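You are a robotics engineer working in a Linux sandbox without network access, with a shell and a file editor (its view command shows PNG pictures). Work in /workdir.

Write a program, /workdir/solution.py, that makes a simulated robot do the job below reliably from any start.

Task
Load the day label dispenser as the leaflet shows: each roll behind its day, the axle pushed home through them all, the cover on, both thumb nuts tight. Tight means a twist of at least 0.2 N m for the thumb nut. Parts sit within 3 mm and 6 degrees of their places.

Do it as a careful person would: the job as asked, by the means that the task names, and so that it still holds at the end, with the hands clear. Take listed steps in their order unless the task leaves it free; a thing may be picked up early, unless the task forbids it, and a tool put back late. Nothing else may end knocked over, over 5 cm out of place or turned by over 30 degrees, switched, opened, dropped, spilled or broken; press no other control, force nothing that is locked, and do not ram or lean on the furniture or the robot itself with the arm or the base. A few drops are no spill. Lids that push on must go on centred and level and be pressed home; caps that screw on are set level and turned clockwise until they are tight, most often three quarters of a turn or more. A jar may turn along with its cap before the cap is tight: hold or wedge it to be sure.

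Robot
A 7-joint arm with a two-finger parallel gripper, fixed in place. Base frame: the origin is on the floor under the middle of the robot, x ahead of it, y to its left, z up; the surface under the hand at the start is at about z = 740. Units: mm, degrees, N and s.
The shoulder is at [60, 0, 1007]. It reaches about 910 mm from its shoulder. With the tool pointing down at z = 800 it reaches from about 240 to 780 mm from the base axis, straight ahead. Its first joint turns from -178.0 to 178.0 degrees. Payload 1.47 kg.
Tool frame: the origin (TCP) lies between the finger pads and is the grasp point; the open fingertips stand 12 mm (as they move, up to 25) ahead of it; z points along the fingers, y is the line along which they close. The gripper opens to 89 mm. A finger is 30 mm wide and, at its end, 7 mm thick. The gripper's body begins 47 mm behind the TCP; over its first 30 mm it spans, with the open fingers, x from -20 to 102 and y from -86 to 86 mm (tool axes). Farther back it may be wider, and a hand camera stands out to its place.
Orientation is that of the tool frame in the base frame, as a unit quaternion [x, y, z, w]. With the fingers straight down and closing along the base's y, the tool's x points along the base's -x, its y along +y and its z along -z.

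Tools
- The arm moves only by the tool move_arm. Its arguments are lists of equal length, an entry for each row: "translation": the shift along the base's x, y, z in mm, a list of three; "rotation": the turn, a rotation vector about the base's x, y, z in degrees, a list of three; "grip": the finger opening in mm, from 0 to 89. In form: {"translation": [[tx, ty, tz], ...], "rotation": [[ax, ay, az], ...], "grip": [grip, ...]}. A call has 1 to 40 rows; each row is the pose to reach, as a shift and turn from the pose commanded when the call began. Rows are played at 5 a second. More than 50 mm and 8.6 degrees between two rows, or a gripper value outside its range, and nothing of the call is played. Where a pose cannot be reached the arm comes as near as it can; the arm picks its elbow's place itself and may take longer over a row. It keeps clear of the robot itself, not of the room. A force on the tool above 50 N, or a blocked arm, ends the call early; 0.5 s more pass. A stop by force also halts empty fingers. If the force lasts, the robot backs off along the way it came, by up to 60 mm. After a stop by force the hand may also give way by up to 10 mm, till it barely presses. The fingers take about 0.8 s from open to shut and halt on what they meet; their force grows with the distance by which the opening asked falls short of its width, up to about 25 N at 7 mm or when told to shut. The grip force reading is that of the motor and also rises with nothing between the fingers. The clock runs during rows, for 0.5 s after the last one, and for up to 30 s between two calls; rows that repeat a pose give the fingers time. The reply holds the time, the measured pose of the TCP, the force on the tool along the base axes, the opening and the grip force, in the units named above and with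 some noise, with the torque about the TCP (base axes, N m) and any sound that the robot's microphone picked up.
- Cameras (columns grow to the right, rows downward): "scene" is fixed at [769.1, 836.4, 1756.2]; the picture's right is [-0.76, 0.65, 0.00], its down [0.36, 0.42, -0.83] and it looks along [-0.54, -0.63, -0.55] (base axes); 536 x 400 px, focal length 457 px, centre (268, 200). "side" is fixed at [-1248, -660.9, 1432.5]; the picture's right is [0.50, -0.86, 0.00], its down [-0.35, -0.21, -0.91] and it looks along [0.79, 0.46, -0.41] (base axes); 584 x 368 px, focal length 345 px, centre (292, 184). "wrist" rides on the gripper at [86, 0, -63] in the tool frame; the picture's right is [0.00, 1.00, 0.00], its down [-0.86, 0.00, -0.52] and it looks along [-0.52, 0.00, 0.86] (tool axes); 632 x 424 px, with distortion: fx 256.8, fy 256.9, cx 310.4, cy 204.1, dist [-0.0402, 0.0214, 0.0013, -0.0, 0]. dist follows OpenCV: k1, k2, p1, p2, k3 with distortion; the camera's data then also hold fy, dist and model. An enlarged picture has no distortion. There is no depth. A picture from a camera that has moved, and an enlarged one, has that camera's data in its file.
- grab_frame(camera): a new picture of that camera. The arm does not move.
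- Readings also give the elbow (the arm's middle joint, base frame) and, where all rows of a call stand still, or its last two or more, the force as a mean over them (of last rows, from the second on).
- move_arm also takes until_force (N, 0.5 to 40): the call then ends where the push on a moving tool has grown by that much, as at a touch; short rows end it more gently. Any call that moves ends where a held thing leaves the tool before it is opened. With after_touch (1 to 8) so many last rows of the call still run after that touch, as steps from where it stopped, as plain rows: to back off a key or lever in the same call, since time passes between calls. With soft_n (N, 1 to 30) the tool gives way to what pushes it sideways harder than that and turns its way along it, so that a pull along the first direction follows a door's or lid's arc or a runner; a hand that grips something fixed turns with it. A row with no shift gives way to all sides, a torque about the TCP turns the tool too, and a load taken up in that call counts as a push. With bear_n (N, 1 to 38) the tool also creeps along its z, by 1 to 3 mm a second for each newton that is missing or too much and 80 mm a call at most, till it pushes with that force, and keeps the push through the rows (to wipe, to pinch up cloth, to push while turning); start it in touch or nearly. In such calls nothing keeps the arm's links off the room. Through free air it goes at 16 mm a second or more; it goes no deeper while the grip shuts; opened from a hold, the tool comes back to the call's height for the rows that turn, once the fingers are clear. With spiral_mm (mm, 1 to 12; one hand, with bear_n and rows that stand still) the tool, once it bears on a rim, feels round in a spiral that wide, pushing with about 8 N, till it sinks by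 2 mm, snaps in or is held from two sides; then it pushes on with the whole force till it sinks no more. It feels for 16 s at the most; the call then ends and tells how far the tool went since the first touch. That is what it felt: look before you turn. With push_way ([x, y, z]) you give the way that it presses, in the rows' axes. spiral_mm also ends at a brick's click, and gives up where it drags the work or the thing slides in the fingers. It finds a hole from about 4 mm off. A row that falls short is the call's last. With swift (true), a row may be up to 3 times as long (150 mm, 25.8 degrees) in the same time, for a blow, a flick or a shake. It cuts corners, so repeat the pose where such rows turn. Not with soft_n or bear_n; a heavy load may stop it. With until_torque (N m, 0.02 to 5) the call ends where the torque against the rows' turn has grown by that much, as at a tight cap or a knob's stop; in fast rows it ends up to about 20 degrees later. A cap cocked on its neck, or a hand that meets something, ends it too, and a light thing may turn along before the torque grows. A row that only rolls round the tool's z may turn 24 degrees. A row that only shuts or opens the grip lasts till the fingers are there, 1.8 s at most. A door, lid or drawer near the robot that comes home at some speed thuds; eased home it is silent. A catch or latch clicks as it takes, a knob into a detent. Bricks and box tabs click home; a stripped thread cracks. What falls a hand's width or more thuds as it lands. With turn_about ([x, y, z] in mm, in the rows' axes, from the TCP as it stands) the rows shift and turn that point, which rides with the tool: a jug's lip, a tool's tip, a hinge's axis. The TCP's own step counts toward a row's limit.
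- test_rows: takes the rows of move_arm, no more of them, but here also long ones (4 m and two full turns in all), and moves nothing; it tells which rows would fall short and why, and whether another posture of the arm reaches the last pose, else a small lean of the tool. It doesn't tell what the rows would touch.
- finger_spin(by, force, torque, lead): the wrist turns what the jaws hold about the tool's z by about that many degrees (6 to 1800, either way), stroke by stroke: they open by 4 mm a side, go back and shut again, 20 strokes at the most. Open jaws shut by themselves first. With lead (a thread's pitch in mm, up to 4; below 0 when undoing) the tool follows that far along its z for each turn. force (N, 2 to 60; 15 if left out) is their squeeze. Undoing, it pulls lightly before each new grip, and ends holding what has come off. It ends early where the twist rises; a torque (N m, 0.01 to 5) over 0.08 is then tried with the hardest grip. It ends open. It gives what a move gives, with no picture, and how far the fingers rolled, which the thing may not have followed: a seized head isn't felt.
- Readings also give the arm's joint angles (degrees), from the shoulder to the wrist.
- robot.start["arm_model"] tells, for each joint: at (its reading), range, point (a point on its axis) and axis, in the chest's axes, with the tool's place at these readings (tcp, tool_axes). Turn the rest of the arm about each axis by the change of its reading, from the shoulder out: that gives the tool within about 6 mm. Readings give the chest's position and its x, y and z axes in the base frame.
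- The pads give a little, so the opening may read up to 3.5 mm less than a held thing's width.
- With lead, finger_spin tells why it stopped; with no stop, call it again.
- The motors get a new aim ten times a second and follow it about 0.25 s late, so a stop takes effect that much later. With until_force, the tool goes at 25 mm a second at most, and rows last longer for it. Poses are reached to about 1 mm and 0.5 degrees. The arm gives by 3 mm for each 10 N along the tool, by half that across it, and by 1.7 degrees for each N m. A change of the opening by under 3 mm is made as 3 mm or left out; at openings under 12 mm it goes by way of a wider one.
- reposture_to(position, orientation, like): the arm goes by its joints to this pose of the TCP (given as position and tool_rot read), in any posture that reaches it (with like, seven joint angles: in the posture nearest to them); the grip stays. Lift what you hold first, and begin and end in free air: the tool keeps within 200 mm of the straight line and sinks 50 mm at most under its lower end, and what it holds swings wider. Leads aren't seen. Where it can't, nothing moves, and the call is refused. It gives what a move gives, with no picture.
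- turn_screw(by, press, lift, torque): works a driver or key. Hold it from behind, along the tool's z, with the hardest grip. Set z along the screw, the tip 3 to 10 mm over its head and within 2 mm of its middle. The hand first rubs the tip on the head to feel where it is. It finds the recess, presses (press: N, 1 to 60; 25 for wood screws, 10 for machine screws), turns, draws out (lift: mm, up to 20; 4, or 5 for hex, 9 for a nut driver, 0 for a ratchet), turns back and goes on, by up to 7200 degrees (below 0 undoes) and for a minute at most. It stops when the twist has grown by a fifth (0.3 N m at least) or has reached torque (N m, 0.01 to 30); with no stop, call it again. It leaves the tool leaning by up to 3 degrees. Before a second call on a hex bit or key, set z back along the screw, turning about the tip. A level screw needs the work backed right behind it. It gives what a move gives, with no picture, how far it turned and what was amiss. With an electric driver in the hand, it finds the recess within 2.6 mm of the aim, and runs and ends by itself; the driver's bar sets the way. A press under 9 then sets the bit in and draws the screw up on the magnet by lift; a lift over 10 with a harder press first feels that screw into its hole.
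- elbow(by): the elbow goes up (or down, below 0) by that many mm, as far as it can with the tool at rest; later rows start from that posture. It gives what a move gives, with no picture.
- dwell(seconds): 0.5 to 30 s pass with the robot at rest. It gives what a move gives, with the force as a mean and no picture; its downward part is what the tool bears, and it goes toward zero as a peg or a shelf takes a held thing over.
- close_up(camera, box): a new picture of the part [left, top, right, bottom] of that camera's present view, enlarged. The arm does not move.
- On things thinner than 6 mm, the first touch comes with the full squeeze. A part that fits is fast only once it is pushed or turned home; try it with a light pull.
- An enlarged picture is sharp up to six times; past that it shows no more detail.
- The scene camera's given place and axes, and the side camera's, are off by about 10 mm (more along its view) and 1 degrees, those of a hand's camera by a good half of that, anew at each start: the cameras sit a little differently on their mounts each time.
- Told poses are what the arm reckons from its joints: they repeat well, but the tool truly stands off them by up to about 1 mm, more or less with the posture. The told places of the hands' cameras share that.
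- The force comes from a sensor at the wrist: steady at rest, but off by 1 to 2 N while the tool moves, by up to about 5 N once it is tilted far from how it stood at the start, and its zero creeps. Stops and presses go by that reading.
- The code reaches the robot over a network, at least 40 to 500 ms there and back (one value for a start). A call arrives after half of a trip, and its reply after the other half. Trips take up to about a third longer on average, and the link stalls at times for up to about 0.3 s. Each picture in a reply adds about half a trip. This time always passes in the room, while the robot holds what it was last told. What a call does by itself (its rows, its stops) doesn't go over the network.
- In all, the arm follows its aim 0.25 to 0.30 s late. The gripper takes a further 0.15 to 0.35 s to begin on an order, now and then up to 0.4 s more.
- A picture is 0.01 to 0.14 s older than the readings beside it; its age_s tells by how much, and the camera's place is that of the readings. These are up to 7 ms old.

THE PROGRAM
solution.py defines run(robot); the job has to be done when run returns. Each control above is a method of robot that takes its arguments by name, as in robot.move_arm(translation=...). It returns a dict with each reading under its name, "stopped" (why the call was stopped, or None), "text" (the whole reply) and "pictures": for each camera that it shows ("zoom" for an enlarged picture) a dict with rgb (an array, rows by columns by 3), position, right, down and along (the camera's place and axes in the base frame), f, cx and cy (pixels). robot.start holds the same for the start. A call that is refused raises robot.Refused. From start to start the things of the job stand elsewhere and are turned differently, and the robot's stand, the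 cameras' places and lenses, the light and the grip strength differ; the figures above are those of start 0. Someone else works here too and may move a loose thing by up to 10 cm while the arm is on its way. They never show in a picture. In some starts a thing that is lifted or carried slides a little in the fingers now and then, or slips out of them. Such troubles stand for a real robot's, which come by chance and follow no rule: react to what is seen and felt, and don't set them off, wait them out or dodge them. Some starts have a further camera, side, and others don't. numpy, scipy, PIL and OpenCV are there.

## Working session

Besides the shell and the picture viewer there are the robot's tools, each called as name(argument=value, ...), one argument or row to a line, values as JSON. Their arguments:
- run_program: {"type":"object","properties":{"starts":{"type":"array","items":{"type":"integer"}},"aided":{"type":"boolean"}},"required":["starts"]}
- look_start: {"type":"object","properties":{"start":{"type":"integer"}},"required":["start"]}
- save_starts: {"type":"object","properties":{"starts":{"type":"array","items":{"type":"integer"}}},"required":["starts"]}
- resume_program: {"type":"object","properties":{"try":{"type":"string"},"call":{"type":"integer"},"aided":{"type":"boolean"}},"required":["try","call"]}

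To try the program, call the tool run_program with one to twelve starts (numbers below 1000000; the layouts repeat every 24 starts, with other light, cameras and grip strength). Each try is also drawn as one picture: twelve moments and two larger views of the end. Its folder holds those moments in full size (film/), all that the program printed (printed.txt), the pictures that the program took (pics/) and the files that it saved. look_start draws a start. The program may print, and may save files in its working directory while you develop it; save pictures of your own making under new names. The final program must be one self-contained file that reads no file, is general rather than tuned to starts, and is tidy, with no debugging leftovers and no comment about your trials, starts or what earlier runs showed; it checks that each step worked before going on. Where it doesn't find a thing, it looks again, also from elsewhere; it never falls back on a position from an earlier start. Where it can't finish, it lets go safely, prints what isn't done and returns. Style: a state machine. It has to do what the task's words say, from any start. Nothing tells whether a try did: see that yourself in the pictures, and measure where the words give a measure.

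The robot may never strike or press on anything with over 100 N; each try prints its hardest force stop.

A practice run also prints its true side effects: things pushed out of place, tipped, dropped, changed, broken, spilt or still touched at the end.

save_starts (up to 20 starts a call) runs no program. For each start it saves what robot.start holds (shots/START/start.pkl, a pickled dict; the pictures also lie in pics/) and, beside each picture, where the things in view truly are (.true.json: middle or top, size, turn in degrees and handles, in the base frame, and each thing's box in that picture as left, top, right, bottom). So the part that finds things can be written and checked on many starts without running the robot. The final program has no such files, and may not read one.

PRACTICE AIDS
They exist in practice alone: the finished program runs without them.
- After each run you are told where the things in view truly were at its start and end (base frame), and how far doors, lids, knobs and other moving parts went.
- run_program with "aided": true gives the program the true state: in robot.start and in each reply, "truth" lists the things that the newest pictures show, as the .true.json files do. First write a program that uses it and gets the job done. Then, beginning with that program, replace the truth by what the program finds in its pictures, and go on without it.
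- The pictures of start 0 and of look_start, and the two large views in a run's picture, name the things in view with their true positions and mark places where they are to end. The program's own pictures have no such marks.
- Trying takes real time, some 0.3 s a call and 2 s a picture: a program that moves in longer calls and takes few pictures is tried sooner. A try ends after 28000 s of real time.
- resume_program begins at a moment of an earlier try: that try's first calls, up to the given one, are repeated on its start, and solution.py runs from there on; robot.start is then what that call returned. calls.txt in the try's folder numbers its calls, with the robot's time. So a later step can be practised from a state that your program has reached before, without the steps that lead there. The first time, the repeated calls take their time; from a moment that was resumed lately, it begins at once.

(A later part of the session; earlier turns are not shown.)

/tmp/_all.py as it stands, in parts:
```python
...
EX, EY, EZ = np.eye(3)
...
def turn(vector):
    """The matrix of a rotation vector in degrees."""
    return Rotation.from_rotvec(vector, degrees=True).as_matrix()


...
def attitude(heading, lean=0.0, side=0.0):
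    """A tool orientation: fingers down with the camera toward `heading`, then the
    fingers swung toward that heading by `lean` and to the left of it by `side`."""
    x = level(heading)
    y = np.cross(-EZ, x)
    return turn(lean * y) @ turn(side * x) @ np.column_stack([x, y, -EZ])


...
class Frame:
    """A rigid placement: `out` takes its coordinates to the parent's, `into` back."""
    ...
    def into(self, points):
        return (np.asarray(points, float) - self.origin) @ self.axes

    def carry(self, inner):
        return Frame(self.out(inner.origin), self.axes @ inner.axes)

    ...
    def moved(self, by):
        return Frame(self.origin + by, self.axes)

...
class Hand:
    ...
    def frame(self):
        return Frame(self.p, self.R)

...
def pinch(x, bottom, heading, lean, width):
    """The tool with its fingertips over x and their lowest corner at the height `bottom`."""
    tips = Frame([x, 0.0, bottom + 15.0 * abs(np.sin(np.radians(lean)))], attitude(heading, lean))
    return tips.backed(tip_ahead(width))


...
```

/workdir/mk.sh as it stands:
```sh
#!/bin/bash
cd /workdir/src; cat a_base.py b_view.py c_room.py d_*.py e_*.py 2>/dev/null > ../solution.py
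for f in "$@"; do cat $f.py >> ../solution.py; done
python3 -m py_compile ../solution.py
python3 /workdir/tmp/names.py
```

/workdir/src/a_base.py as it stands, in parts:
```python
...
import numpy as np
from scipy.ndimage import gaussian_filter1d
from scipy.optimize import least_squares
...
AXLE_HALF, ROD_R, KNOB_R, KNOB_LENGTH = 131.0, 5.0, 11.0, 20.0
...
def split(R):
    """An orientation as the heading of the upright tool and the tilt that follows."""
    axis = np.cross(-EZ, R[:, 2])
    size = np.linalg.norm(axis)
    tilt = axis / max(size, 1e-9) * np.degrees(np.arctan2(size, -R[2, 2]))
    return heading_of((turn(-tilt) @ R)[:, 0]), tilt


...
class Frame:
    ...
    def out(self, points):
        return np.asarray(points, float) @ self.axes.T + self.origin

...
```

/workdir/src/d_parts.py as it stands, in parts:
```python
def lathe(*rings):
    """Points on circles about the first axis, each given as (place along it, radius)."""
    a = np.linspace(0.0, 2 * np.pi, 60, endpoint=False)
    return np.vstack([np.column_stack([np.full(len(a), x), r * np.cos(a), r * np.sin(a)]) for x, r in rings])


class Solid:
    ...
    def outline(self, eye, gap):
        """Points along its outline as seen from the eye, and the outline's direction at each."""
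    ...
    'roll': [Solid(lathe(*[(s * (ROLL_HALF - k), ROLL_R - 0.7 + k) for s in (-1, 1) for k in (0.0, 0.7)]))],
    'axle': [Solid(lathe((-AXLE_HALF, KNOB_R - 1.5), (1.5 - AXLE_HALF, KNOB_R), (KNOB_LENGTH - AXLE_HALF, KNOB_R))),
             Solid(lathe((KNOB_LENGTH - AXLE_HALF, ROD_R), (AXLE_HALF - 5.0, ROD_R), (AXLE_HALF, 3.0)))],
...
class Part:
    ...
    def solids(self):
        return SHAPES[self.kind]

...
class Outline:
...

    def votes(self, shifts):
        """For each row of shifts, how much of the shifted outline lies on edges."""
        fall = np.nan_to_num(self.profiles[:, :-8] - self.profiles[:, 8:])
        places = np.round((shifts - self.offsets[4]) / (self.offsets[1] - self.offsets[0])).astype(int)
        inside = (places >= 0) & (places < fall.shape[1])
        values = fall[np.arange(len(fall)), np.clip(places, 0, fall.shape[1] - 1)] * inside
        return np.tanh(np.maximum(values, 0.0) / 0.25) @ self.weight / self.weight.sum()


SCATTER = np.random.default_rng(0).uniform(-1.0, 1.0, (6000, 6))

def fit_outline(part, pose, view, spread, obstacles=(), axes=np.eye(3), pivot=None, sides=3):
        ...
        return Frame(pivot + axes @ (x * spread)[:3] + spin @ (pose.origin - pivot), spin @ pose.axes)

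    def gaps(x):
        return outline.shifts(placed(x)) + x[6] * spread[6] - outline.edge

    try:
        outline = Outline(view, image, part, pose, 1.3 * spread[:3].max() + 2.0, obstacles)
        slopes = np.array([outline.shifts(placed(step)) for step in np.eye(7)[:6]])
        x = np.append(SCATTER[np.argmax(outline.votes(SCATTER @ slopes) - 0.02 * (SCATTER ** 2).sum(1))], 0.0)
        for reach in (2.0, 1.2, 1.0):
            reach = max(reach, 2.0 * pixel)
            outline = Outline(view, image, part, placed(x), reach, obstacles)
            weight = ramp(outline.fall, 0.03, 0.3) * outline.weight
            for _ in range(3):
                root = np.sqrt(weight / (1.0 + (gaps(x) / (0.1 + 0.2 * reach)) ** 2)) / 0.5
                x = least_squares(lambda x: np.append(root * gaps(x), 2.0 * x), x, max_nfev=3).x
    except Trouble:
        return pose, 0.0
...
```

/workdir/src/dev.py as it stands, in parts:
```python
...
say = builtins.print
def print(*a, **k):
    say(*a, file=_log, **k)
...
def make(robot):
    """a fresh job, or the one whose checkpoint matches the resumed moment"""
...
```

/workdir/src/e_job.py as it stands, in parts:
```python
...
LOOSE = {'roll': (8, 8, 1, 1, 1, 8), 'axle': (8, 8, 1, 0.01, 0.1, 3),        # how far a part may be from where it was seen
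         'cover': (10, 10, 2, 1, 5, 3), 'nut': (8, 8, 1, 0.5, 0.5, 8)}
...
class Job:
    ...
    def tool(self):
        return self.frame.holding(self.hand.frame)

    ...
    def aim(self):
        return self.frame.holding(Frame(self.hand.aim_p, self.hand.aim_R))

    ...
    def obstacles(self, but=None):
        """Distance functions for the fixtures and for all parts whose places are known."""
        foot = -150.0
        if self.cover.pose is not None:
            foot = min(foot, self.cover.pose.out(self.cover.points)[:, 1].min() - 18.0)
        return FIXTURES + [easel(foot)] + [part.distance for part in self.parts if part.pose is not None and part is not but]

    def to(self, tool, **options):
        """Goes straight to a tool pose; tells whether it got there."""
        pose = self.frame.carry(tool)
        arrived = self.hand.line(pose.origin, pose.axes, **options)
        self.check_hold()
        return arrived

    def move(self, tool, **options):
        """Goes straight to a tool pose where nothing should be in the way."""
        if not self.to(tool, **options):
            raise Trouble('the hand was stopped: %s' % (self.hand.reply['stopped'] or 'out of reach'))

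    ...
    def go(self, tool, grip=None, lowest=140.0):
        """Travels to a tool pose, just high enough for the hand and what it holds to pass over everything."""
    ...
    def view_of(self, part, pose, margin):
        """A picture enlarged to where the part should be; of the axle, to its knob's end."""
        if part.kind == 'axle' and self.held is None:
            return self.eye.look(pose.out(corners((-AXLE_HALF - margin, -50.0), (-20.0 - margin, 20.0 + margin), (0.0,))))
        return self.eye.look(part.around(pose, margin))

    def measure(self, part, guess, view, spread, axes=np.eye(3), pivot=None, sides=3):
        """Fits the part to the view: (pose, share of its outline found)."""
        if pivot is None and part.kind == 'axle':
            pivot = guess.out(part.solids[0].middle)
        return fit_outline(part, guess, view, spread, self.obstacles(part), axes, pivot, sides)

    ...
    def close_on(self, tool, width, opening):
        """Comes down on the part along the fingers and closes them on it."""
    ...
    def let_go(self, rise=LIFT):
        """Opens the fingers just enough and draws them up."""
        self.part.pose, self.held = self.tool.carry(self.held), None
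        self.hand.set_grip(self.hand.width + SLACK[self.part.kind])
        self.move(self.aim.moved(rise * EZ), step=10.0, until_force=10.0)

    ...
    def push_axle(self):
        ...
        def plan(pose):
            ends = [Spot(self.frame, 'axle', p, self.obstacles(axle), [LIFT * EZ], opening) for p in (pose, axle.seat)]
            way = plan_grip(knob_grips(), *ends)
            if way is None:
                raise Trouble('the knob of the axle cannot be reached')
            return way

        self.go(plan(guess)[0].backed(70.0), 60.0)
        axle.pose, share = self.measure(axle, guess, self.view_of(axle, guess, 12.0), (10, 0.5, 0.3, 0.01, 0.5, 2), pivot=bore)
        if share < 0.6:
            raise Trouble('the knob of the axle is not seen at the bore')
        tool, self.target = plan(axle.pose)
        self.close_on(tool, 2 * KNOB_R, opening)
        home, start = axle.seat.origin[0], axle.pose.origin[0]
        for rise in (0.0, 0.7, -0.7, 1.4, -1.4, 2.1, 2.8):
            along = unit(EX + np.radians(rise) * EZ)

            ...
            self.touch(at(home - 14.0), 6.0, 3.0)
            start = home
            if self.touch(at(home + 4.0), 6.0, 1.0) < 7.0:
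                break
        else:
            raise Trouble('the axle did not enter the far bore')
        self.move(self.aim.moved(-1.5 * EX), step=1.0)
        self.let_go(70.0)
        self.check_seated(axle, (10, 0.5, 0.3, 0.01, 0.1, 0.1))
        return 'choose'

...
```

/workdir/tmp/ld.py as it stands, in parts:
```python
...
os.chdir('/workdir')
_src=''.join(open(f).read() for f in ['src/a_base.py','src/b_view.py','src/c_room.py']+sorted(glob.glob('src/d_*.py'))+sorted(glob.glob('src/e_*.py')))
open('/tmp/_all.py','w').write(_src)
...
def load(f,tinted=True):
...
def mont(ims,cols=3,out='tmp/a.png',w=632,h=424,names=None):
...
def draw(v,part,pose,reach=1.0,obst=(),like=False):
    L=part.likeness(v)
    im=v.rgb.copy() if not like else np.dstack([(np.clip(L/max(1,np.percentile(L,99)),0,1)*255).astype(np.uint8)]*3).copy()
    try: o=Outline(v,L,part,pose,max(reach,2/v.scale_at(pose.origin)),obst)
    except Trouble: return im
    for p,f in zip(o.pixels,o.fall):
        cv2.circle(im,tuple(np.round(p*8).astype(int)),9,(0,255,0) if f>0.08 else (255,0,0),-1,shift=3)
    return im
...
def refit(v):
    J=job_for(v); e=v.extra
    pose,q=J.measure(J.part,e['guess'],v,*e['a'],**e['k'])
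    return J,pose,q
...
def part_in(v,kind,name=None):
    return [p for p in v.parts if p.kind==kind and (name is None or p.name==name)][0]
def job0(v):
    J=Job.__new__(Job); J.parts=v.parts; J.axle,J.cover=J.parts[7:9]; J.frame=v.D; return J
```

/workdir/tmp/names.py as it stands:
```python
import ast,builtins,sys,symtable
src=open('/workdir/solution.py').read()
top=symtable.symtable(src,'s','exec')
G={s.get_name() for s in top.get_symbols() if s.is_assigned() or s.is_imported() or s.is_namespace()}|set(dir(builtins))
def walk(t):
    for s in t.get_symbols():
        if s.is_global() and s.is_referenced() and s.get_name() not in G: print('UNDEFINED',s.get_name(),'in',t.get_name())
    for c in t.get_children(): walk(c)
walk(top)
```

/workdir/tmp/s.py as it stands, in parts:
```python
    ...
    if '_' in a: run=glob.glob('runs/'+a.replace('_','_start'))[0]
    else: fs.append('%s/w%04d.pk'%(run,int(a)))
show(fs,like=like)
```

View /workdir/runs/027_start1/film.png

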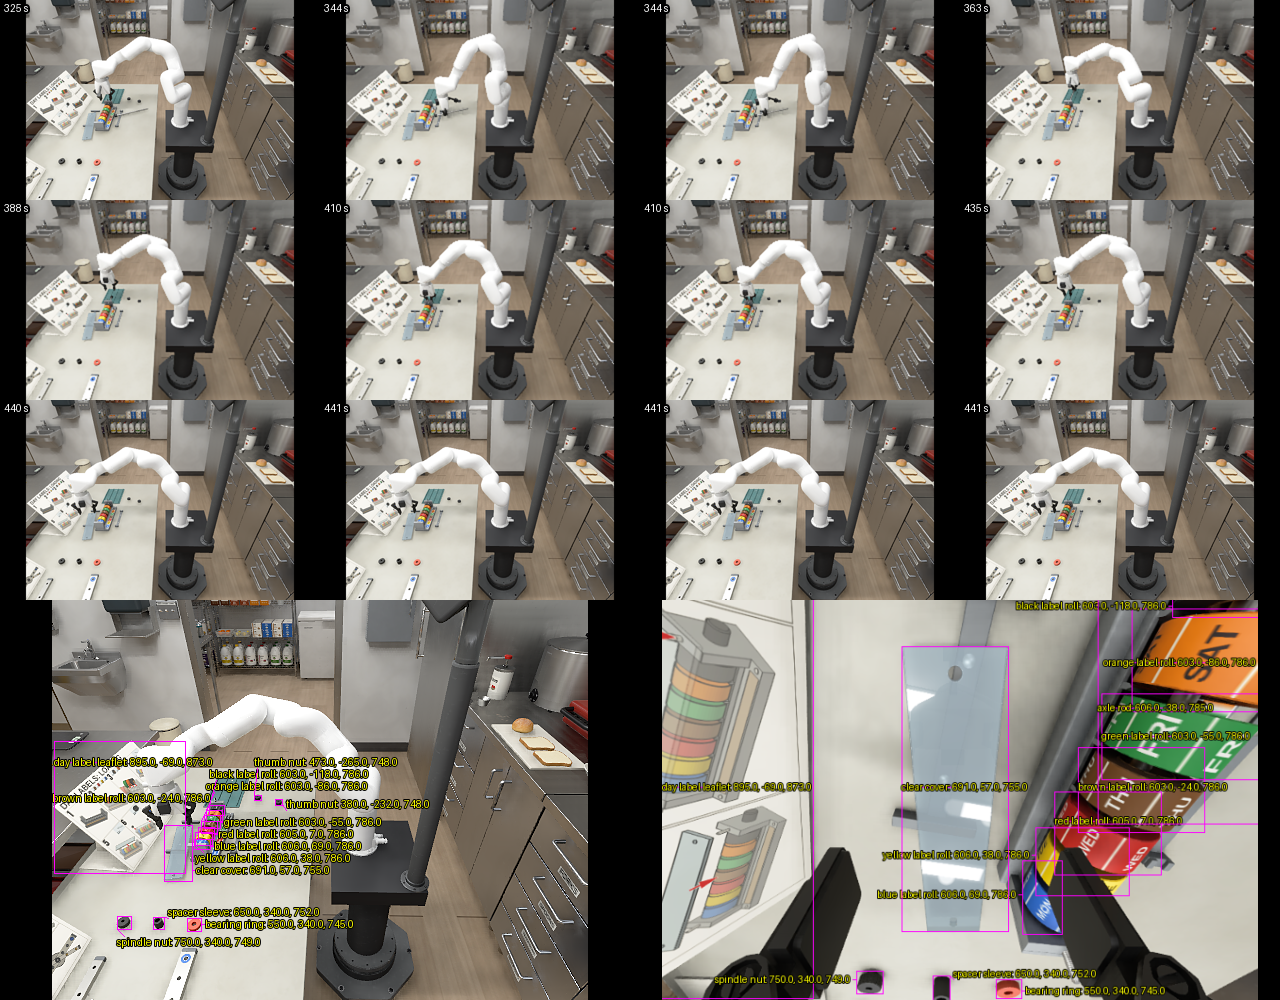

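```bash
cd /workdir && grep -v "TRUE" runs/022_start1/log.txt | sed -n '/STATE fit_roll yellow/,/STATE choose yellow/p;/STATE fit_roll brown/,/STATE choose brown/p' | cut -c1-170; python3 - <<'E'
exec(open('tmp/ld.py').read())
for n in (47,53,59,62,68,74,93,99,105):
    v=load('runs/022_start1/w%04d.pk'%n)
    t=[t for t in v.truth if v.extra['name'] in t['name']][0]
    e=t['foot_top_z'][1]-t['foot_top_z'][0]
    print(n,v.tag,t['centre'],e,'spin %.1f'%(np.degrees(np.arcsin(e/52/2**.5))-45),t['yaw'],t['tilt'],'tool z',v.tool.axes[:,2])
E
grep -h "TRUE.*label roll" runs/01[0-9]_start1/log.txt | tail -8
```

```text
STATE fit_roll yellow roll t=128
   [67 t=131.3] 13  p=[ 61.9   0.2 140.8] F=[ 0.4 -0.  -0.5] M=[ 0.01  0.01 -0.01] w=51.6 gf=27.1   
  MEASURE w0068 yellow roll q 0.77 [ 61.   -0.  129.8] moved [-1.  -0.2  0.5] [-0. -0.  0.] h -0.1 z 0.3 err [ 0.3 -0.4 -0.3] true yaw -86.1 tilt 90
  MEASURE w0068 yellow roll q 0.71 [ 59.3   0.1 129.3] moved [-2.7 -0.1 -0. ] [-0.  -5.4  0. ] h -0.1 z 5.8 err [-1.5 -0.3 -0.8] true yaw -86.1 tilt 90
   [69 t=132.9] 3  p=[ 65.6  -0.2 141.1] F=[-0.1 -0.3 -0.5] M=[ 0.04 -0.03 -0.01] w=51.6 gf=27.4   
   [70 t=140.0] 32 {'until_force': 3.0} p=[65.7  0.2 61.9] F=[ 0.2 -0.3 -0.2] M=[ 0.03  0.02 -0.02] w=51.6 gf=26.9   
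   [71 t=141.9] 8 {'until_force': 3.0} p=[65.8  0.1 57.5] F=[-0.1  0.4  0.6] M=[-0.01  0.    0.  ] w=51.6 gf=27.6 stopped in row 6: TOUCH  
   [72 t=143.8] 4  p=[65.8  0.1 57.5] F=[0.2 0.3 0.1] M=[-0.04  0.04  0.  ] w=63.7 gf=0.2   
   [73 t=147.2] 7 {'until_force': 10.0} p=[ 65.8   0.5 127.5] F=[ 0.1 -0.2 -0.2] M=[ 0.01  0.02 -0.02] w=63.7 gf=0.1   
  MEASURE w0074 yellow roll q 0.98 [62.6  0.7 46. ] moved [0.6 0.7 0. ] [ 0. -0. -0.] h -0.0 z 0.0 err [ 1.9 -1.7 -0.2] true yaw -90.1 tilt 90
STATE choose yellow roll t=147
STATE fit_roll brown roll t=200
   [98 t=202.5] 11  p=[  0.7   0.2 141.2] F=[ 0.2 -0.6 -0.9] M=[0.   0.01 0.  ] w=51.6 gf=27.0   
  MEASURE w0099 brown roll q 0.81 [  0.6   0.1 128.6] moved [-0.1 -0.1 -1.2] [ 0. -0.  0.] h 0.3 z 0.0 err [-0.1 -0.4 -0.6] true yaw -90.1 tilt 90
  MEASURE w0099 brown roll q 0.66 [ -0.4   0.1 128. ] moved [-1.1 -0.1 -1.7] [ 0.  -2.3  0. ] h 0.3 z 2.3 err [-1.1 -0.4 -1.1] true yaw -90.1 tilt 90
   [100 t=204.0] 2  p=[  1.5  -0.9 143.2] F=[-0.4 -0.1 -0.7] M=[ 0.01 -0.06 -0.01] w=51.6 gf=27.7   
   [101 t=211.1] 32 {'until_force': 3.0} p=[ 2.1 -0.7 64.2] F=[-0.6 -0.3 -0.7] M=[ 0.01 -0.03 -0.01] w=51.6 gf=27.5   
   [102 t=213.3] 8 {'until_force': 3.0} p=[ 1.6 -0.8 58.4] F=[-0.1 -0.6  0.1] M=[ 0.05  0.01 -0.01] w=51.6 gf=27.3 stopped in row 8: TOUCH  
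   [103 t=215.2] 4  p=[ 1.6 -0.8 58.4] F=[-0.  -0.5 -0.1] M=[ 0.06 -0.03  0.  ] w=63.7 gf=0.1   
   [104 t=218.7] 7 {'until_force': 10.0} p=[  1.9  -0.2 128.9] F=[ 0.1 -0.3 -0.1] M=[ 0.03  0.02 -0.01] w=63.7 gf=0.1   
  MEASURE w0105 brown roll q 0.89 [ 1.   1.  45.8] moved [ 1.   1.  -0.2] [ 0.  -0.1  0.1] h 0.1 z 0.1 err [ 1.3 -1.6 -0.3] true yaw -90.1 tilt 90
STATE choose brown roll t=219
47 take blue roll [570.0, -343.0, 770.0] 56.0 spin 4.6 0.0 90 tool z [ 0. -0. -1.]
53 fit_roll blue roll [605.0, 69.0, 869.0] 57.0 spin 5.8 3.0 90 tool z [ 0.01 -0.   -1.  ]
59 fit_roll blue roll [603.0, 68.0, 786.0] 59.0 spin 8.3 0.0 90 tool z [-0.06 -0.   -1.  ]
62 take yellow roll [656.0, -259.0, 770.0] 56.0 spin 4.6 0.0 90 tool z [ 0.  0. -1.]
68 fit_roll yellow roll [605.0, 37.0, 870.0] 56.0 spin 4.6 4.0 90 tool z [ 0.01 -0.   -1.  ]
74 fit_roll yellow roll [603.0, 37.0, 786.0] 59.0 spin 8.3 0.0 90 tool z [-0.09 -0.   -1.  ]
93 take brown roll [570.0, -231.0, 770.0] 56.0 spin 4.6 0.0 90 tool z [-0.  0. -1.]
99 fit_roll brown roll [605.0, -23.0, 869.0] 56.0 spin 4.6 0.0 90 tool z [-0.  0. -1.]
105 fit_roll brown roll [603.0, -24.0, 786.0] 60.0 spin 9.7 0.0 90 tool z [-0.04  0.   -1.  ]
   TRUE black label roll [-93.1   2.7  45.9] yaw -90.1 tilt 90 [756.0, 815.0]  
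   TRUE blue label roll [91.9  1.4 45.9] yaw -90.1 tilt 90 [758.0, 814.0]  
   TRUE yellow label roll [61.9  1.5 45.9] yaw -90.1 tilt 90 [758.0, 814.0]  
   TRUE red label roll [30.9  2.5 45.9] yaw -90.1 tilt 90 [757.0, 815.0]  
   TRUE brown label roll [-0.1  1.6 45.9] yaw -90.1 tilt 90 [758.0, 814.0]  
   TRUE green label roll [-32.1   2.6  45.9] yaw -90.1 tilt 90 [757.0, 815.0]  
   TRUE orange label roll [-62.1   1.7  45.9] yaw -90.1 tilt 90 [758.0, 814.0]  
   TRUE black label roll [-93.1   2.7  45.9] yaw -90.1 tilt 90 [756.0, 815.0]  
```

```bash
cd /workdir && cat > src/x8.py <<'E'
def run(robot):
    J, state = make(robot); robot = J.robot; robot.verbose = False
    p = J.part = J.parts[3]
    def see(tag):
        J.move(Frame([p.seat.origin[0], 0, 128], attitude(180)), step=10., rest=2)
        pose, q = J.measure(p, p.seat, J.view_of(p, p.seat, 12.), (6, 6, 1, .1, 2, 6)); p.pose = pose
        t = [t for t in robot.fresh if 'brown' in t['name']][0]; e = t['foot_top_z'][1] - t['foot_top_z'][0]
        say(tag, pose.origin.round(2), 'true', J.frame.into(t['centre']).round(1), 'spin %.1f' % (np.degrees(np.arcsin(min(e / 52 / 2 ** .5, 1))) - 45))
    J.go(Frame([0, 0, 128], attitude(180)), 64.); see('first')
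    for v, du, spin in ((0, 0, 0), (-4, 0, 0), (4, 0, 0), (0, 0, 6), (0, 0, 6), (0, 0, 6), (-4, 0, 0), (0, 2, 0), (0, -4, 0)):
        tool = p.pose.carry(pinch(0, -11., 180 if p.pose.axes[0, 0] > 0 else 0, 0, 52.))
        J.close_on(tool, 52., 64.)
        J.move(J.aim.moved(6 * EZ), step=3.)
        c = J.aim.carry(J.held).origin; S = turn(spin * EX); goal = np.array([c[0] + du, v, 52.])
        t2 = Frame(goal + S @ (J.aim.origin - c), S @ J.aim.axes)
        J.to(t2, step=2., until_force=4.); J.to(J.aim.moved(-9 * EZ), step=1., until_force=3.)
        at = J.tool.carry(J.held).origin.round(1)
        J.let_go(60.); see('put %s spin %d at %s ->' % (v, spin, at))
E
./mk.sh dev x8
```

```text
(no output)
```

resume_program(
  try="023_start1",
  call=153,
  aided=true,
)

```text
start 1: the program ran to its end; ended at 499 s after 93 calls; force stops 0; side effects: none; picture: runs/028_start1/film.png
truly, at the start (base frame, mm): blue label roll middle [570.0, -343.0, 770.0], turned 0.0 degrees; yellow label roll middle [656.0, -259.0, 770.0], turned 0.0 degrees; red label roll middle [570.0, -399.0, 770.0], turned 0.0 degrees; brown label roll middle [570.0, -231.0, 770.0], turned 0.0 degrees; green label roll middle [656.0, -371.0, 770.0], turned 0.0 degrees; orange label roll middle [570.0, -287.0, 770.0], turned 0.0 degrees; black label roll middle [656.0, -315.0, 770.0], turned 0.0 degrees; axle rod middle [421.0, -94.0, 748.0], turned 22.0 degrees; clear cover middle [691.0, 57.0, 755.0], turned -79.0 degrees; thumb nut middle [473.0, -265.0, 748.0], turned -72.0 degrees; thumb nut middle [380.0, -232.0, 748.0], turned -95.0 degrees
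truly, at the end (base frame, mm): blue label roll middle [603.0, 68.0, 786.0], turned 0.0 degrees; yellow label roll middle [603.0, 37.0, 786.0], turned 0.0 degrees; red label roll middle [603.0, 6.0, 786.0], turned 0.0 degrees; brown label roll middle [606.0, -25.0, 786.0], turned 0.0 degrees; green label roll middle [604.0, -56.0, 786.0], turned 2.0 degrees; orange label roll middle [603.0, -86.0, 786.0], turned 0.0 degrees; black label roll middle [603.0, -118.0, 786.0], turned 0.0 degrees; axle rod middle [421.0, -94.0, 748.0], turned 22.0 degrees; clear cover middle [691.0, 57.0, 755.0], turned -79.0 degrees; thumb nut middle [473.0, -265.0, 748.0], turned -72.0 degrees; thumb nut middle [380.0, -232.0, 748.0], turned -95.0 degrees; day label leaflet middle [895.0, -69.0, 873.0], turned -94.0 degrees; spacer sleeve middle [650.0, 340.0, 752.0], turned -90.0 degrees; bearing ring middle [550.0, 340.0, 745.0], turned -90.0 degrees; spindle nut middle [750.0, 340.0, 749.0], turned -90.0 degrees
resume from /workdir/runs/023_start1/c0153.ck 0.10000000000002274
first [ 1.56  1.34 45.91] true [-0.3  2.5 46.2] spin 9.7
put 0 spin 0 at [ 1.8 -0.4 46.1] -> [ 1.88  0.54 45.97] true [-0.3  1.5 46.2] spin 12.5
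put -4 spin 0 at [ 1.3 -4.  48.3] -> [ 1.33 -1.19 45.95] true [-0.3 -0.5 46.2] spin 11.0
put 4 spin 0 at [ 1.2  2.7 47.2] -> [ 1.28  1.3  45.9 ] true [-1.3  2.5 46.2] spin 11.0
put 0 spin 6 at [ 1.5 -0.6 46.7] -> [ 1.53  1.08 45.91] true [-0.3  2.5 46.2] spin 9.7
put 0 spin 6 at [ 1.3 -0.8 46.2] -> [ 0.69  1.33 45.89] true [-1.3  2.5 46.2] spin 9.7
put 0 spin 6 at [ 0.  -0.6 46.8] -> [ 0.82  1.33 45.91] true [-1.3  2.5 46.2] spin 9.7
put -4 spin 0 at [ 0.7 -4.2 48.2] -> [ 0.76 -1.14 45.94] true [-1.3 -0.5 46.2] spin 11.0
put 0 spin 0 at [ 1.3 -0.  48.6] -> [ 0.89 -0.61 45.92] true [-1.3  0.5 46.2] spin 11.0
put 0 spin 0 at [-1.4 -0.3 50.3] -> [ 0.42 -0.85 45.92] true [-1.3 -0.5 46.2] spin 11.0
```

```bash
cd /workdir && cat > tmp/s2.py <<'E'
exec(open('tmp/ld.py').read())
ims=[];names=[]
for a in sys.argv[1:]:
    if '_' in a: run=glob.glob('runs/'+a.replace('_','_start'))[0]; continue
    v=load('%s/w%04d.pk'%(run,int(a))); J,pose,q=refit(v)
    for like in (0,1): ims.append(draw(v,J.part,pose,1.0,J.obstacles(J.part),like)); names.append('%s %s q%.2f'%(v.file[5:-3],v.tag,q))
mont(ims,cols=2 if len(ims)<=4 else 4,names=names,**(dict(w=474,h=318) if len(ims)>4 else {}))
E
python3 tmp/s2.py 027_1 197 193
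```

```text
(no output)
```

View /workdir/tmp/a.png

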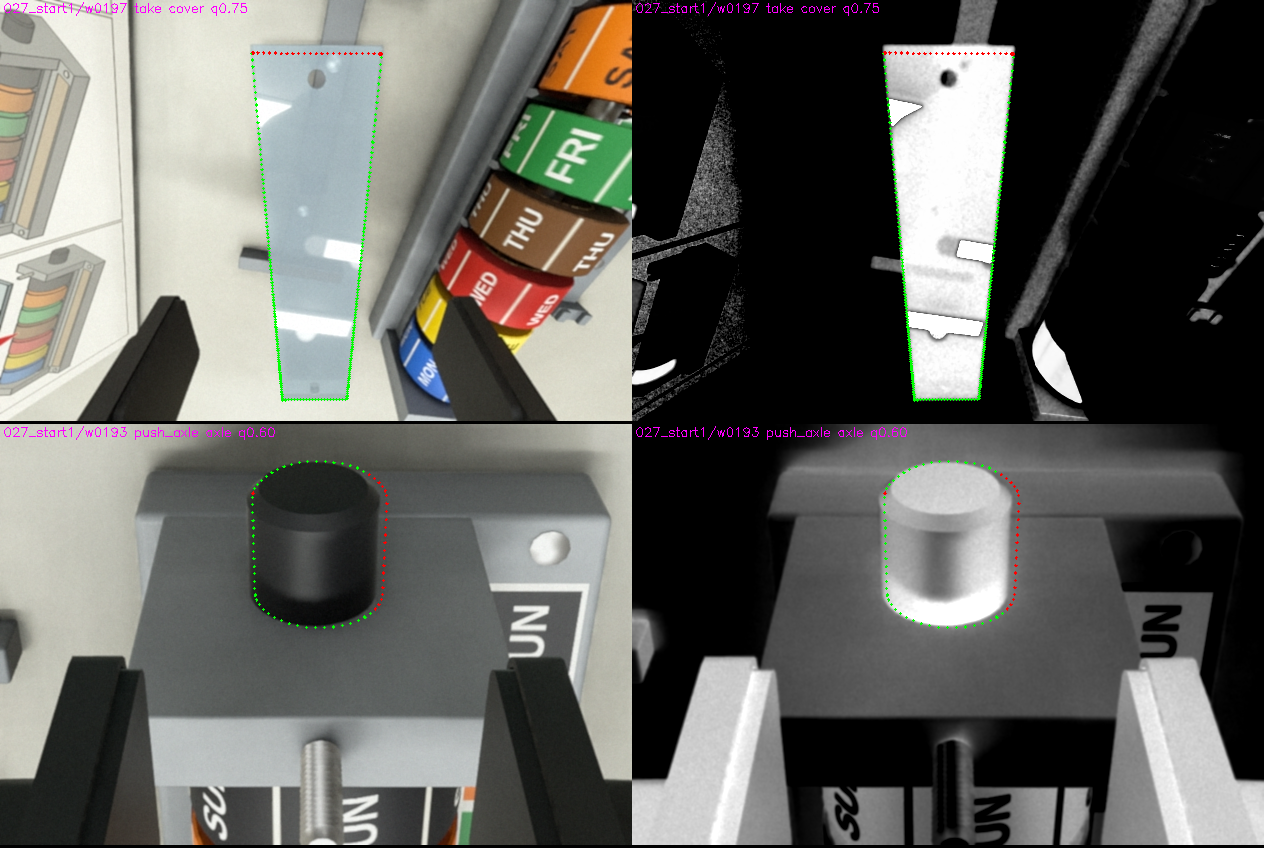

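```bash
cd /workdir && python3 - <<'E'
s=open('src/d_parts.py').read()
s=s.replace("lathe((-AXLE_HALF, KNOB_R - 1.5), (1.5 - AXLE_HALF, KNOB_R),","lathe((-AXLE_HALF, KNOB_R - 2.2), (2.2 - AXLE_HALF, KNOB_R),")
old=s[s.index("    def votes(self, shifts):"):s.index("SCATTER =")]
new='''    def votes(self, shifts, blur):
        """For each row of shifts, how much of the shifted outline lies on edges, give or take `blur` mm."""
        gap = self.offsets[1] - self.offsets[0]
        edges = np.tanh(np.maximum(np.nan_to_num(self.profiles[:, :-8] - self.profiles[:, 8:]), 0.0) / 0.25)
        near = np.arange(-int(blur / gap), int(blur / gap) + 1) * gap / blur
        edges = grey_dilation(edges, structure=-0.8 * np.abs(near)[None], mode='constant')
        places = np.round((shifts - self.offsets[4]) / gap).astype(int)
        inside = (places >= 0) & (places < edges.shape[1])
        values = edges[np.arange(len(edges)), np.clip(places, 0, edges.shape[1] - 1)] * inside
        return values @ self.weight / self.weight.sum()


'''
s=s.replace(old,new)
s=s.replace("SCATTER = np.random.default_rng(0).uniform(-1.0, 1.0, (6000, 6))","SCATTER = np.random.default_rng(0).uniform(-1.0, 1.0, (4000, 6))")
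s=s.replace("""        x = np.append(SCATTER[np.argmax(outline.votes(SCATTER @ slopes) - 0.02 * (SCATTER ** 2).sum(1))], 0.0)
""","""        best = np.zeros((1, 6))
        for scale in (1.0, 0.4, 0.15):
            tries = np.vstack([best, best[np.arange(len(SCATTER)) % len(best)] + scale * SCATTER])
            votes = outline.votes(tries @ slopes, 0.3 + 0.3 * scale * spread[:3].max()) - 0.02 * (tries ** 2).sum(1)
            best = tries[np.argsort(-votes)[:10]]
        x = np.append(best[0], 0.0)
""")
open('src/d_parts.py','w').write(s)
s=open('src/a_base.py').read()
s=s.replace("import gaussian_filter1d","import gaussian_filter1d, grey_dilation")
open('src/a_base.py','w').write(s)
s=open('src/e_job.py').read()
s=s.replace("(10, 0.5, 0.3, 0.01, 0.1, 0.1)","(10, 2.5, 1, 0.01, 0.1, 0.1)").replace("(10, 0.5, 0.3, 0.01, 0.5, 2)","(10, 2.5, 1, 0.01, 0.5, 2)")
open('src/e_job.py','w').write(s)
E
cat > tmp/t10.py <<'E'
exec(open('tmp/ld.py').read())
rng=np.random.default_rng(1); R={}
t0=time.time()
for f in sorted(glob.glob('runs/025_*/w*.pk')):
    tag=pickle.load(open(f,'rb'))['tag']
    if not tag.split()[0] in ('zoom','hover'): continue
    kind=tag.split()[-1]
    v=load(f); J=job0(v); p=part_in(v,kind,tag.split()[1]); T=p.pose; c=p.solids[0].middle
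    hover=tag.startswith('hover')
    for k in range(6 if hover else 2):
        a=rng.uniform(-1,1)*1.5; g=Frame(T.origin,turn(a*EZ)@T.axes); g=g.moved(T.out(c)-g.out(c)+rng.uniform(-1,1,3)*([4,4,2] if hover else [5,5,0]))
        pose,q=J.measure(p,g,v,np.array(LOOSE[kind],float)+(8*np.eye(6)[2] if hover else 0))
        R.setdefault((kind,hover),[]).append((q,*(pose.out(c)-T.out(c)),f[14:-3]))
for k,L in R.items():
    A=np.array([l[:4] for l in L]); print(k,len(L),'q',np.percentile(A[:,0],[0,5,25,50]),'mean',A[:,1:].mean(0),'sd',A[:,1:].std(0),'max',np.abs(A[:,1:]).max(0), [(l[4],round(l[0],2)) for l in sorted(L)[:4]])
print(time.time()-t0)
v=load('runs/027_start1/w0197.pk'); J,pose,q=refit(v); print(q,pose.origin)
E
python3 tmp/t10.py
```

```text
('axle', False) 54 q [0.77 0.85 0.95 0.99] mean [ 0.75  0.32 -0.  ] sd [1.   1.44 0.03] max [2.58 3.09 0.07] [('29/w0045', 0.77), ('26/w0042', 0.83), ('26/w0042', 0.83), ('38/w0033', 0.86)]
('cover', False) 42 q [0.86 0.87 0.96 0.98] mean [ 0.85  0.08 -0.43] sd [0.91 1.09 0.27] max [2.64 2.59 0.99] [('28/w0025', 0.86), ('28/w0025', 0.86), ('37/w0031', 0.87), ('37/w0031', 0.88)]
('nut', False) 106 q [0.9  0.93 0.98 1.  ] mean [0.64 0.3  0.02] sd [0.86 1.22 0.03] max [2.75 3.03 0.09] [('32/w0042', 0.9), ('32/w0042', 0.9), ('28/w0032', 0.91), ('28/w0032', 0.91)]
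('axle', True) 48 q [0.88 0.89 0.96 0.99] mean [0.41 0.31 0.36] sd [1.16 1.05 0.72] max [2.66 2.14 2.14] [('38/w0042', 0.88), ('38/w0042', 0.89), ('38/w0042', 0.89), ('38/w0042', 0.89)]
('cover', True) 48 q [0.98 0.98 0.99 1.  ] mean [-0.26  0.41 -0.68] sd [1.3  0.63 0.65] max [2.48 1.88 1.86] [('44/w0046', 0.98), ('44/w0046', 0.98), ('44/w0046', 0.98), ('44/w0046', 0.98)]
('nut', True) 96 q [0.91 0.94 0.97 0.99] mean [ 0.44 -0.03  0.54] sd [0.47 0.91 0.67] max [1.45 1.58 2.14] [('38/w0046', 0.91), ('37/w0050', 0.92), ('44/w0048', 0.93), ('37/w0050', 0.93)]
36.10315251350403
1.0 [ 82.09 -86.01  13.35]
```

```bash
cd /workdir && ./mk.sh dev m; cat > tl.sh <<'E'
#!/bin/bash
# tl.sh 029_1 [from-pattern] [n]
r=$(ls -d runs/${1/_/_start}); grep -v "TRUE\|CHECKPOINT" $r/log.txt | sed -n "/${2:-.}/,\$p" | sed "s/{'until_force': \([0-9.]*\)}/uf\1/; s/  */ /g; s/stopped in row/row/" | cut -c1-${4:-170} | head -${3:-60}
E
chmod +x tl.sh
```

```text
(no output)
```

resume_program(
  try="027_start1",
  call=194,
  aided=true,
)

```text
start 1: the program ran to its end; ended at 979 s after 300 calls; force stops 0; side effects: none; picture: runs/029_start1/film.png
truly, at the start (base frame, mm): blue label roll middle [570.0, -343.0, 770.0], turned 0.0 degrees; yellow label roll middle [656.0, -259.0, 770.0], turned 0.0 degrees; red label roll middle [570.0, -399.0, 770.0], turned 0.0 degrees; brown label roll middle [570.0, -231.0, 770.0], turned 0.0 degrees; green label roll middle [656.0, -371.0, 770.0], turned 0.0 degrees; orange label roll middle [570.0, -287.0, 770.0], turned 0.0 degrees; black label roll middle [656.0, -315.0, 770.0], turned 0.0 degrees; axle rod middle [421.0, -94.0, 748.0], turned 22.0 degrees; clear cover middle [691.0, 57.0, 755.0], turned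 -79.0 degrees; thumb nut middle [473.0, -265.0, 748.0], turned -72.0 degrees; thumb nut middle [380.0, -232.0, 748.0], turned -95.0 degrees
truly, at the end (base frame, mm): blue label roll middle [606.0, 69.0, 786.0], turned 0.0 degrees; yellow label roll middle [606.0, 38.0, 786.0], turned 0.0 degrees; red label roll middle [605.0, 7.0, 786.0], turned 0.0 degrees; brown label roll middle [603.0, -24.0, 786.0], turned 0.0 degrees; green label roll middle [603.0, -55.0, 786.0], turned 0.0 degrees; orange label roll middle [603.0, -86.0, 786.0], turned 0.0 degrees; black label roll middle [603.0, -118.0, 786.0], turned 0.0 degrees; axle rod middle [606.0, -38.0, 785.0], turned -90.0 degrees; clear cover middle [605.0, -24.0, 821.0], turned -90.0 degrees; thumb nut middle [417.0, -190.0, 748.0], turned -72.0 degrees; thumb nut middle [605.0, 92.0, 832.0], turned -88.0 degrees
resume from /workdir/runs/027_start1/c0194.ck 0.19999999999998863
TROUBLE n=492 take SUN nut the fingers did not close on the SUN nut
end take calls 493 t 978.2 ['SUN nut']
```

```bash
cd /workdir && ./tl.sh 029_1 . 60
```

```text
 [195 t=436.6] 1 p=[-144.2 -0.8 131.5] F=[-0.3 -0.4 -0.2] M=[ 0.07 -0.04 0. ] w=35.6 gf=0.0 
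STATE take cover t=437
 [196 t=439.6] 10 p=[ 39.2 -95.3 107.9] F=[ 0.1 -0.7 -0.3] M=[ 0.02 -0. -0.01] w=86.1 gf=0.1 
 [197 t=440.7] 2 p=[ 38. -94.9 105. ] F=[-0.2 -0.2 0. ] M=[ 0.02 -0.01 0. ] w=86.1 gf=0.1 
 MEASURE w0198 cover q 0.99 [ 82.2 -86.3 13.3] moved [ 0.5 -0.6 -1.1] [ 0. -0.8 0. ] h 11.4 z 0.2 err [ 1.7 -0.6 -1.9] true yaw -169.1 tilt 0
 [199 t=442.7] 4 p=[ 37.2 -95.9 82.7] F=[-0.2 -0.3 -0.3] M=[ 0.03 -0.01 0. ] w=64.0 gf=0.1 
 [200 t=446.2] 14 uf5.0 p=[ 37.8 -95.7 27.8] F=[-0.3 -0.3 -0.4] M=[ 0.04 -0.05 0. ] w=64.0 gf=0.1 
 [201 t=448.3] 4 p=[ 37.8 -95.7 28. ] F=[-0.3 -0.3 -0.2] M=[ 0.05 -0.01 0.01] w=55.9 gf=27.7 
 [202 t=451.4] 6 uf15.0 p=[ 37.8 -95.4 87.9] F=[-0.1 -0.3 -1.2] M=[ 0.04 0.04 -0.02] w=55.9 gf=27.1 
STATE fit_cover cover t=451
 [203 t=453.9] 9 p=[-45.7 -0.1 121.9] F=[-0.2 -0.4 -1.4] M=[ 0.02 -0. 0.01] w=55.9 gf=28.0 
 MEASURE w0204 cover q 0.91 [ 0.1 0. 106.6] moved [ 0.8 -0. -0.5] [-0. -0.1 0.2] h 0.2 z -0.0 err [ 1.4 -0.5 -2.6] true yaw 179.9 tilt 0
 MEASURE w0204 cover q 0.86 [ 0.2 0.1 106.3] moved [ 0.8 0. -0.8] [-0. -0.3 0.1] h 0.2 z 0.3 err [ 1.4 -0.5 -2.9] true yaw 179.9 tilt 0
 [205 t=455.5] 2 p=[-46.8 -0.3 122.7] F=[-0.4 0. -1. ] M=[-0. -0.01 0. ] w=55.9 gf=27.4 
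 [206 t=457.5] 9 uf2.5 p=[-46.4 -0.4 111.8] F=[ 0. 0. -1.] M=[0. 0.06 0. ] w=55.9 gf=27.3 row 7: TOUCH 
 [207 t=458.9] 11 uf2.5 p=[-46.4 -0.4 110.7] F=[-0.1 0. -0.8] M=[ 0.03 0.01 -0.02] w=55.9 gf=26.7 row 4: TOUCH 
 [208 t=460.2] 3 p=[-46.7 -0.5 123.2] F=[-0.1 -0.3 -1.1] M=[ 0.05 0.02 -0.01] w=55.9 gf=27.5 
 MEASURE w0209 cover q 0.93 [ -0.4 -0.1 107.9] moved [0.5 0.3 0. ] [ 0. -0. 0.2] h 0.2 z 0.0 err [ 1.8 -0.6 -2.3] true yaw 179.9 tilt 0
 MEASURE w0209 cover q 0.94 [ -0.4 -0.1 107.9] moved [0.5 0.3 0. ] [ 0. -0. 0.2] h 0.2 z 0.0 err [ 1.9 -0.6 -2.3] true yaw 179.9 tilt 0
 [210 t=461.7] 2 p=[-44.6 -0.1 122.8] F=[-0.3 -0.5 -1.1] M=[ 0.08 -0.01 -0.01] w=55.9 gf=27.3 
 [211 t=463.8] 9 uf2.5 p=[-45.1 -0.6 112.1] F=[-0. -0.2 -1.4] M=[0.03 0.05 0. ] w=55.9 gf=27.3 row 7: TOUCH 
 [212 t=466.7] 11 uf2.5 p=[-45.2 -0.4 101.3] F=[-0.1 -0.4 -1. ] M=[0.07 0.03 0. ] w=55.9 gf=27.3 
 [213 t=469.2] 8 uf2.5 p=[-44.6 -0.3 94.4] F=[-0.3 -0.5 0.2] M=[0.07 0.08 0.01] w=55.9 gf=27.4 row 8: TOUCH 
 [214 t=471.1] 4 p=[-44.7 -0.3 94.4] F=[-0.2 -0.4 0.2] M=[ 0.06 -0.02 -0.01] w=64.0 gf=0.1 
 [215 t=474.7] 7 uf10.0 p=[-44.2 -0.1 164.5] F=[-0.4 -0.4 -0.4] M=[ 0.07 -0.06 -0.01] w=64.0 gf=0.1 
 MEASURE w0216 cover q 0.91 [ 0.8 0.1 80.2] moved [ 0.8 0.1 -0.8] [-0.1 0.2 0.3] h 0.3 z -0.2 err [ 1.1 -0.4 -0.9] true yaw 179.9 tilt 0
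STATE choose cover t=475
 [217 t=476.0] 1 p=[-44.2 0. 164.1] F=[-0.4 -0.4 -0.4] M=[ 0.04 -0.06 -0.01] w=64.0 gf=0.2 
STATE take MON nut t=476
 [218 t=480.0] 14 p=[-208. 225.7 102.9] F=[-0.2 -0.4 -0.5] M=[ 0.02 -0.02 0. ] w=57.2 gf=0.0 
 MEASURE w0219 MON nut q 1.00 [-206.8 224.5 8.3] moved [ 0.8 -0.8 0.3] [-0. -0. -0.] h -80.8 z 90.0 err [ 0.9 -1.5 0.1] true yaw 174.9 tilt 0
 MEASURE w0219 MON nut q 1.00 [-206.7 224.6 8. ] moved [ 0. -0. 0.] [-0. -0. -0.] h -102.5 z 90.0 err [ 1. -1.4 -0.2] true yaw 174.9 tilt 0
 [220 t=481.9] 4 p=[-206.9 224.7 83.1] F=[-0.1 -0.5 -0.1] M=[0.06 0.01 0. ] w=39.2 gf=0.1 
 [221 t=485.4] 14 uf5.0 p=[-206.9 224.3 27.7] F=[ 0. 0. -0.1] M=[ 0.01 -0. -0.01] w=39.2 gf=0.0 
 [222 t=487.5] 4 p=[-206.9 224.3 27.8] F=[ 0. -0.1 0. ] M=[ 0.01 0.02 -0.01] w=26.7 gf=27.2 
 [223 t=490.6] 6 uf15.0 p=[-207.2 224.2 88.2] F=[ 0. 0.1 -0.1] M=[-0.02 -0.01 -0.01] w=26.7 gf=27.6 
STATE fit_nut MON nut t=491
 [224 t=494.7] 17 p=[116.4 0.2 135.6] F=[-0.1 -0.3 0. ] M=[ 0.03 -0.02 -0.01] w=26.7 gf=27.1 
 MEASURE w0225 MON nut q 1.00 [116.5 0.3 115.4] moved [ 0.2 0.2 -0.2] [ 0. -0. -0.] h 22.8 z 89.6 err [ 1.8 0. -0.7] true yaw -140.1 tilt 1
 MEASURE w0225 MON nut q 1.00 [116.4 1. 114.8] moved [ 0. 0.9 -0.9] [ 1.3 0.2 -0. ] h -63.8 z 88.7 err [ 1.6 0.7 -1.4] true yaw -140.1 tilt 1
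 [226 t=496.1] 2 p=[116.3 0.2 135.6] F=[-0.2 -0.3 0. ] M=[ 0.05 -0.02 -0.02] w=26.7 gf=27.3 
 [227 t=498.0] 6 uf3.0 p=[116.5 -0.1 121.9] F=[-0. -0.2 -0.2] M=[ 0.03 0.01 -0.01] w=26.7 gf=27.4 
 [228 t=500.0] 8 uf3.0 p=[117.2 -0.6 117.6] F=[-0.1 -0.5 0.2] M=[ 0.09 -0.03 -0.01] w=26.7 gf=27.0 row 7: TOUCH 
 [229 t=500.9] 1 p=[117.2 -0.6 117.6] F=[-0.2 -0.4 0. ] M=[ 0.07 -0.04 -0.01] w=26.7 gf=27.3 
STATE tighten MON nut t=501
 [230 t=502.9] 4 p=[117.2 -0.6 117.6] F=[-0.4 -0.4 -0. ] M=[ 0.06 -0.05 -0.01] w=38.9 gf=0.0 
 [231 t=504.4] 2 uf10.0 p=[117. -0.3 137.6] F=[-0.1 -0.3 -0.4] M=[ 0.03 -0.01 0. ] w=38.9 gf=0.1 
 [232 t=510.1] 24 p=[116.7 -0.5 138.2] F=[-0.1 -0. 0.1] M=[ 0.02 0.01 -0.01] w=38.9 gf=0.0 
 [233 t=512.1] 7 uf5.0 p=[116.3 -0.3 117.7] F=[-0.2 -0.4 0.1] M=[ 0.06 -0.03 0. ] w=38.9 gf=0.1 
 [234 t=514.0] 4 p=[116.4 -0.1 117.6] F=[-0.3 -0.4 0.1] M=[ 0.07 -0.04 0.01] w=26.7 gf=27.9 
 [235 t=521.5] 30 {'until_torque': 0.12} p=[117.1 -0.2 117. ] F=[ 1. -0.8 -1.9] M=[-0.03 0.02 -0.02] w=26.7 gf=26.7 
 [236 t=524.2] 4 p=[117.1 0.1 117.7] F=[ 0. -0.1 -0.7] M=[ 0.03 -0. 0. ] w=38.9 gf=0.1 
 [237 t=531.0] 30 p=[116.5 -0.3 117.6] F=[ 0.5 -0.1 -0.3] M=[ 0.02 0.07 -0.01] w=38.9 gf=0.1 
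 [238 t=532.3] 3 p=[116.7 -0.1 117.6] F=[-0.1 -0.4 0.1] M=[ 0.05 -0. -0.02] w=38.9 gf=0.0 
 [239 t=534.4] 4 p=[116.6 -0. 117.6] F=[-0.2 -0.2 0.1] M=[ 0.04 0.02 -0.02] w=26.7 gf=27.9 
 [240 t=542.7] 30 {'until_torque': 0.12} p=[116.9 -0. 116.9] F=[ 0.1 -0.6 -0.2] M=[-0.01 -0.02 -0.03] w=26.7 gf=28.0 
 [241 t=545.6] 4 p=[116.9 -0.3 117.1] F=[-0. -0.1 -0.6] M=[-0. -0.01 0. ] w=38.9 gf=0.1 
 [242 t=552.3] 30 p=[117.2 -0.3 116.4] F=[-0.1 -0.3 -0.3] M=[ 0.04 -0.01 -0.01] w=38.9 gf=0.0 
 [243 t=553.6] 3 p=[116.7 -0.5 116.2] F=[-0.2 -0.2 -0.4] M=[ 0.05 -0.03 -0.01] w=38.9 gf=0.0 
 [244 t=555.5] 4 p=[116.4 -0.1 116.2] F=[-0.6 0.2 -0.2] M=[ 0.05 -0.05 -0.02] w=26.7 gf=27.2 
```

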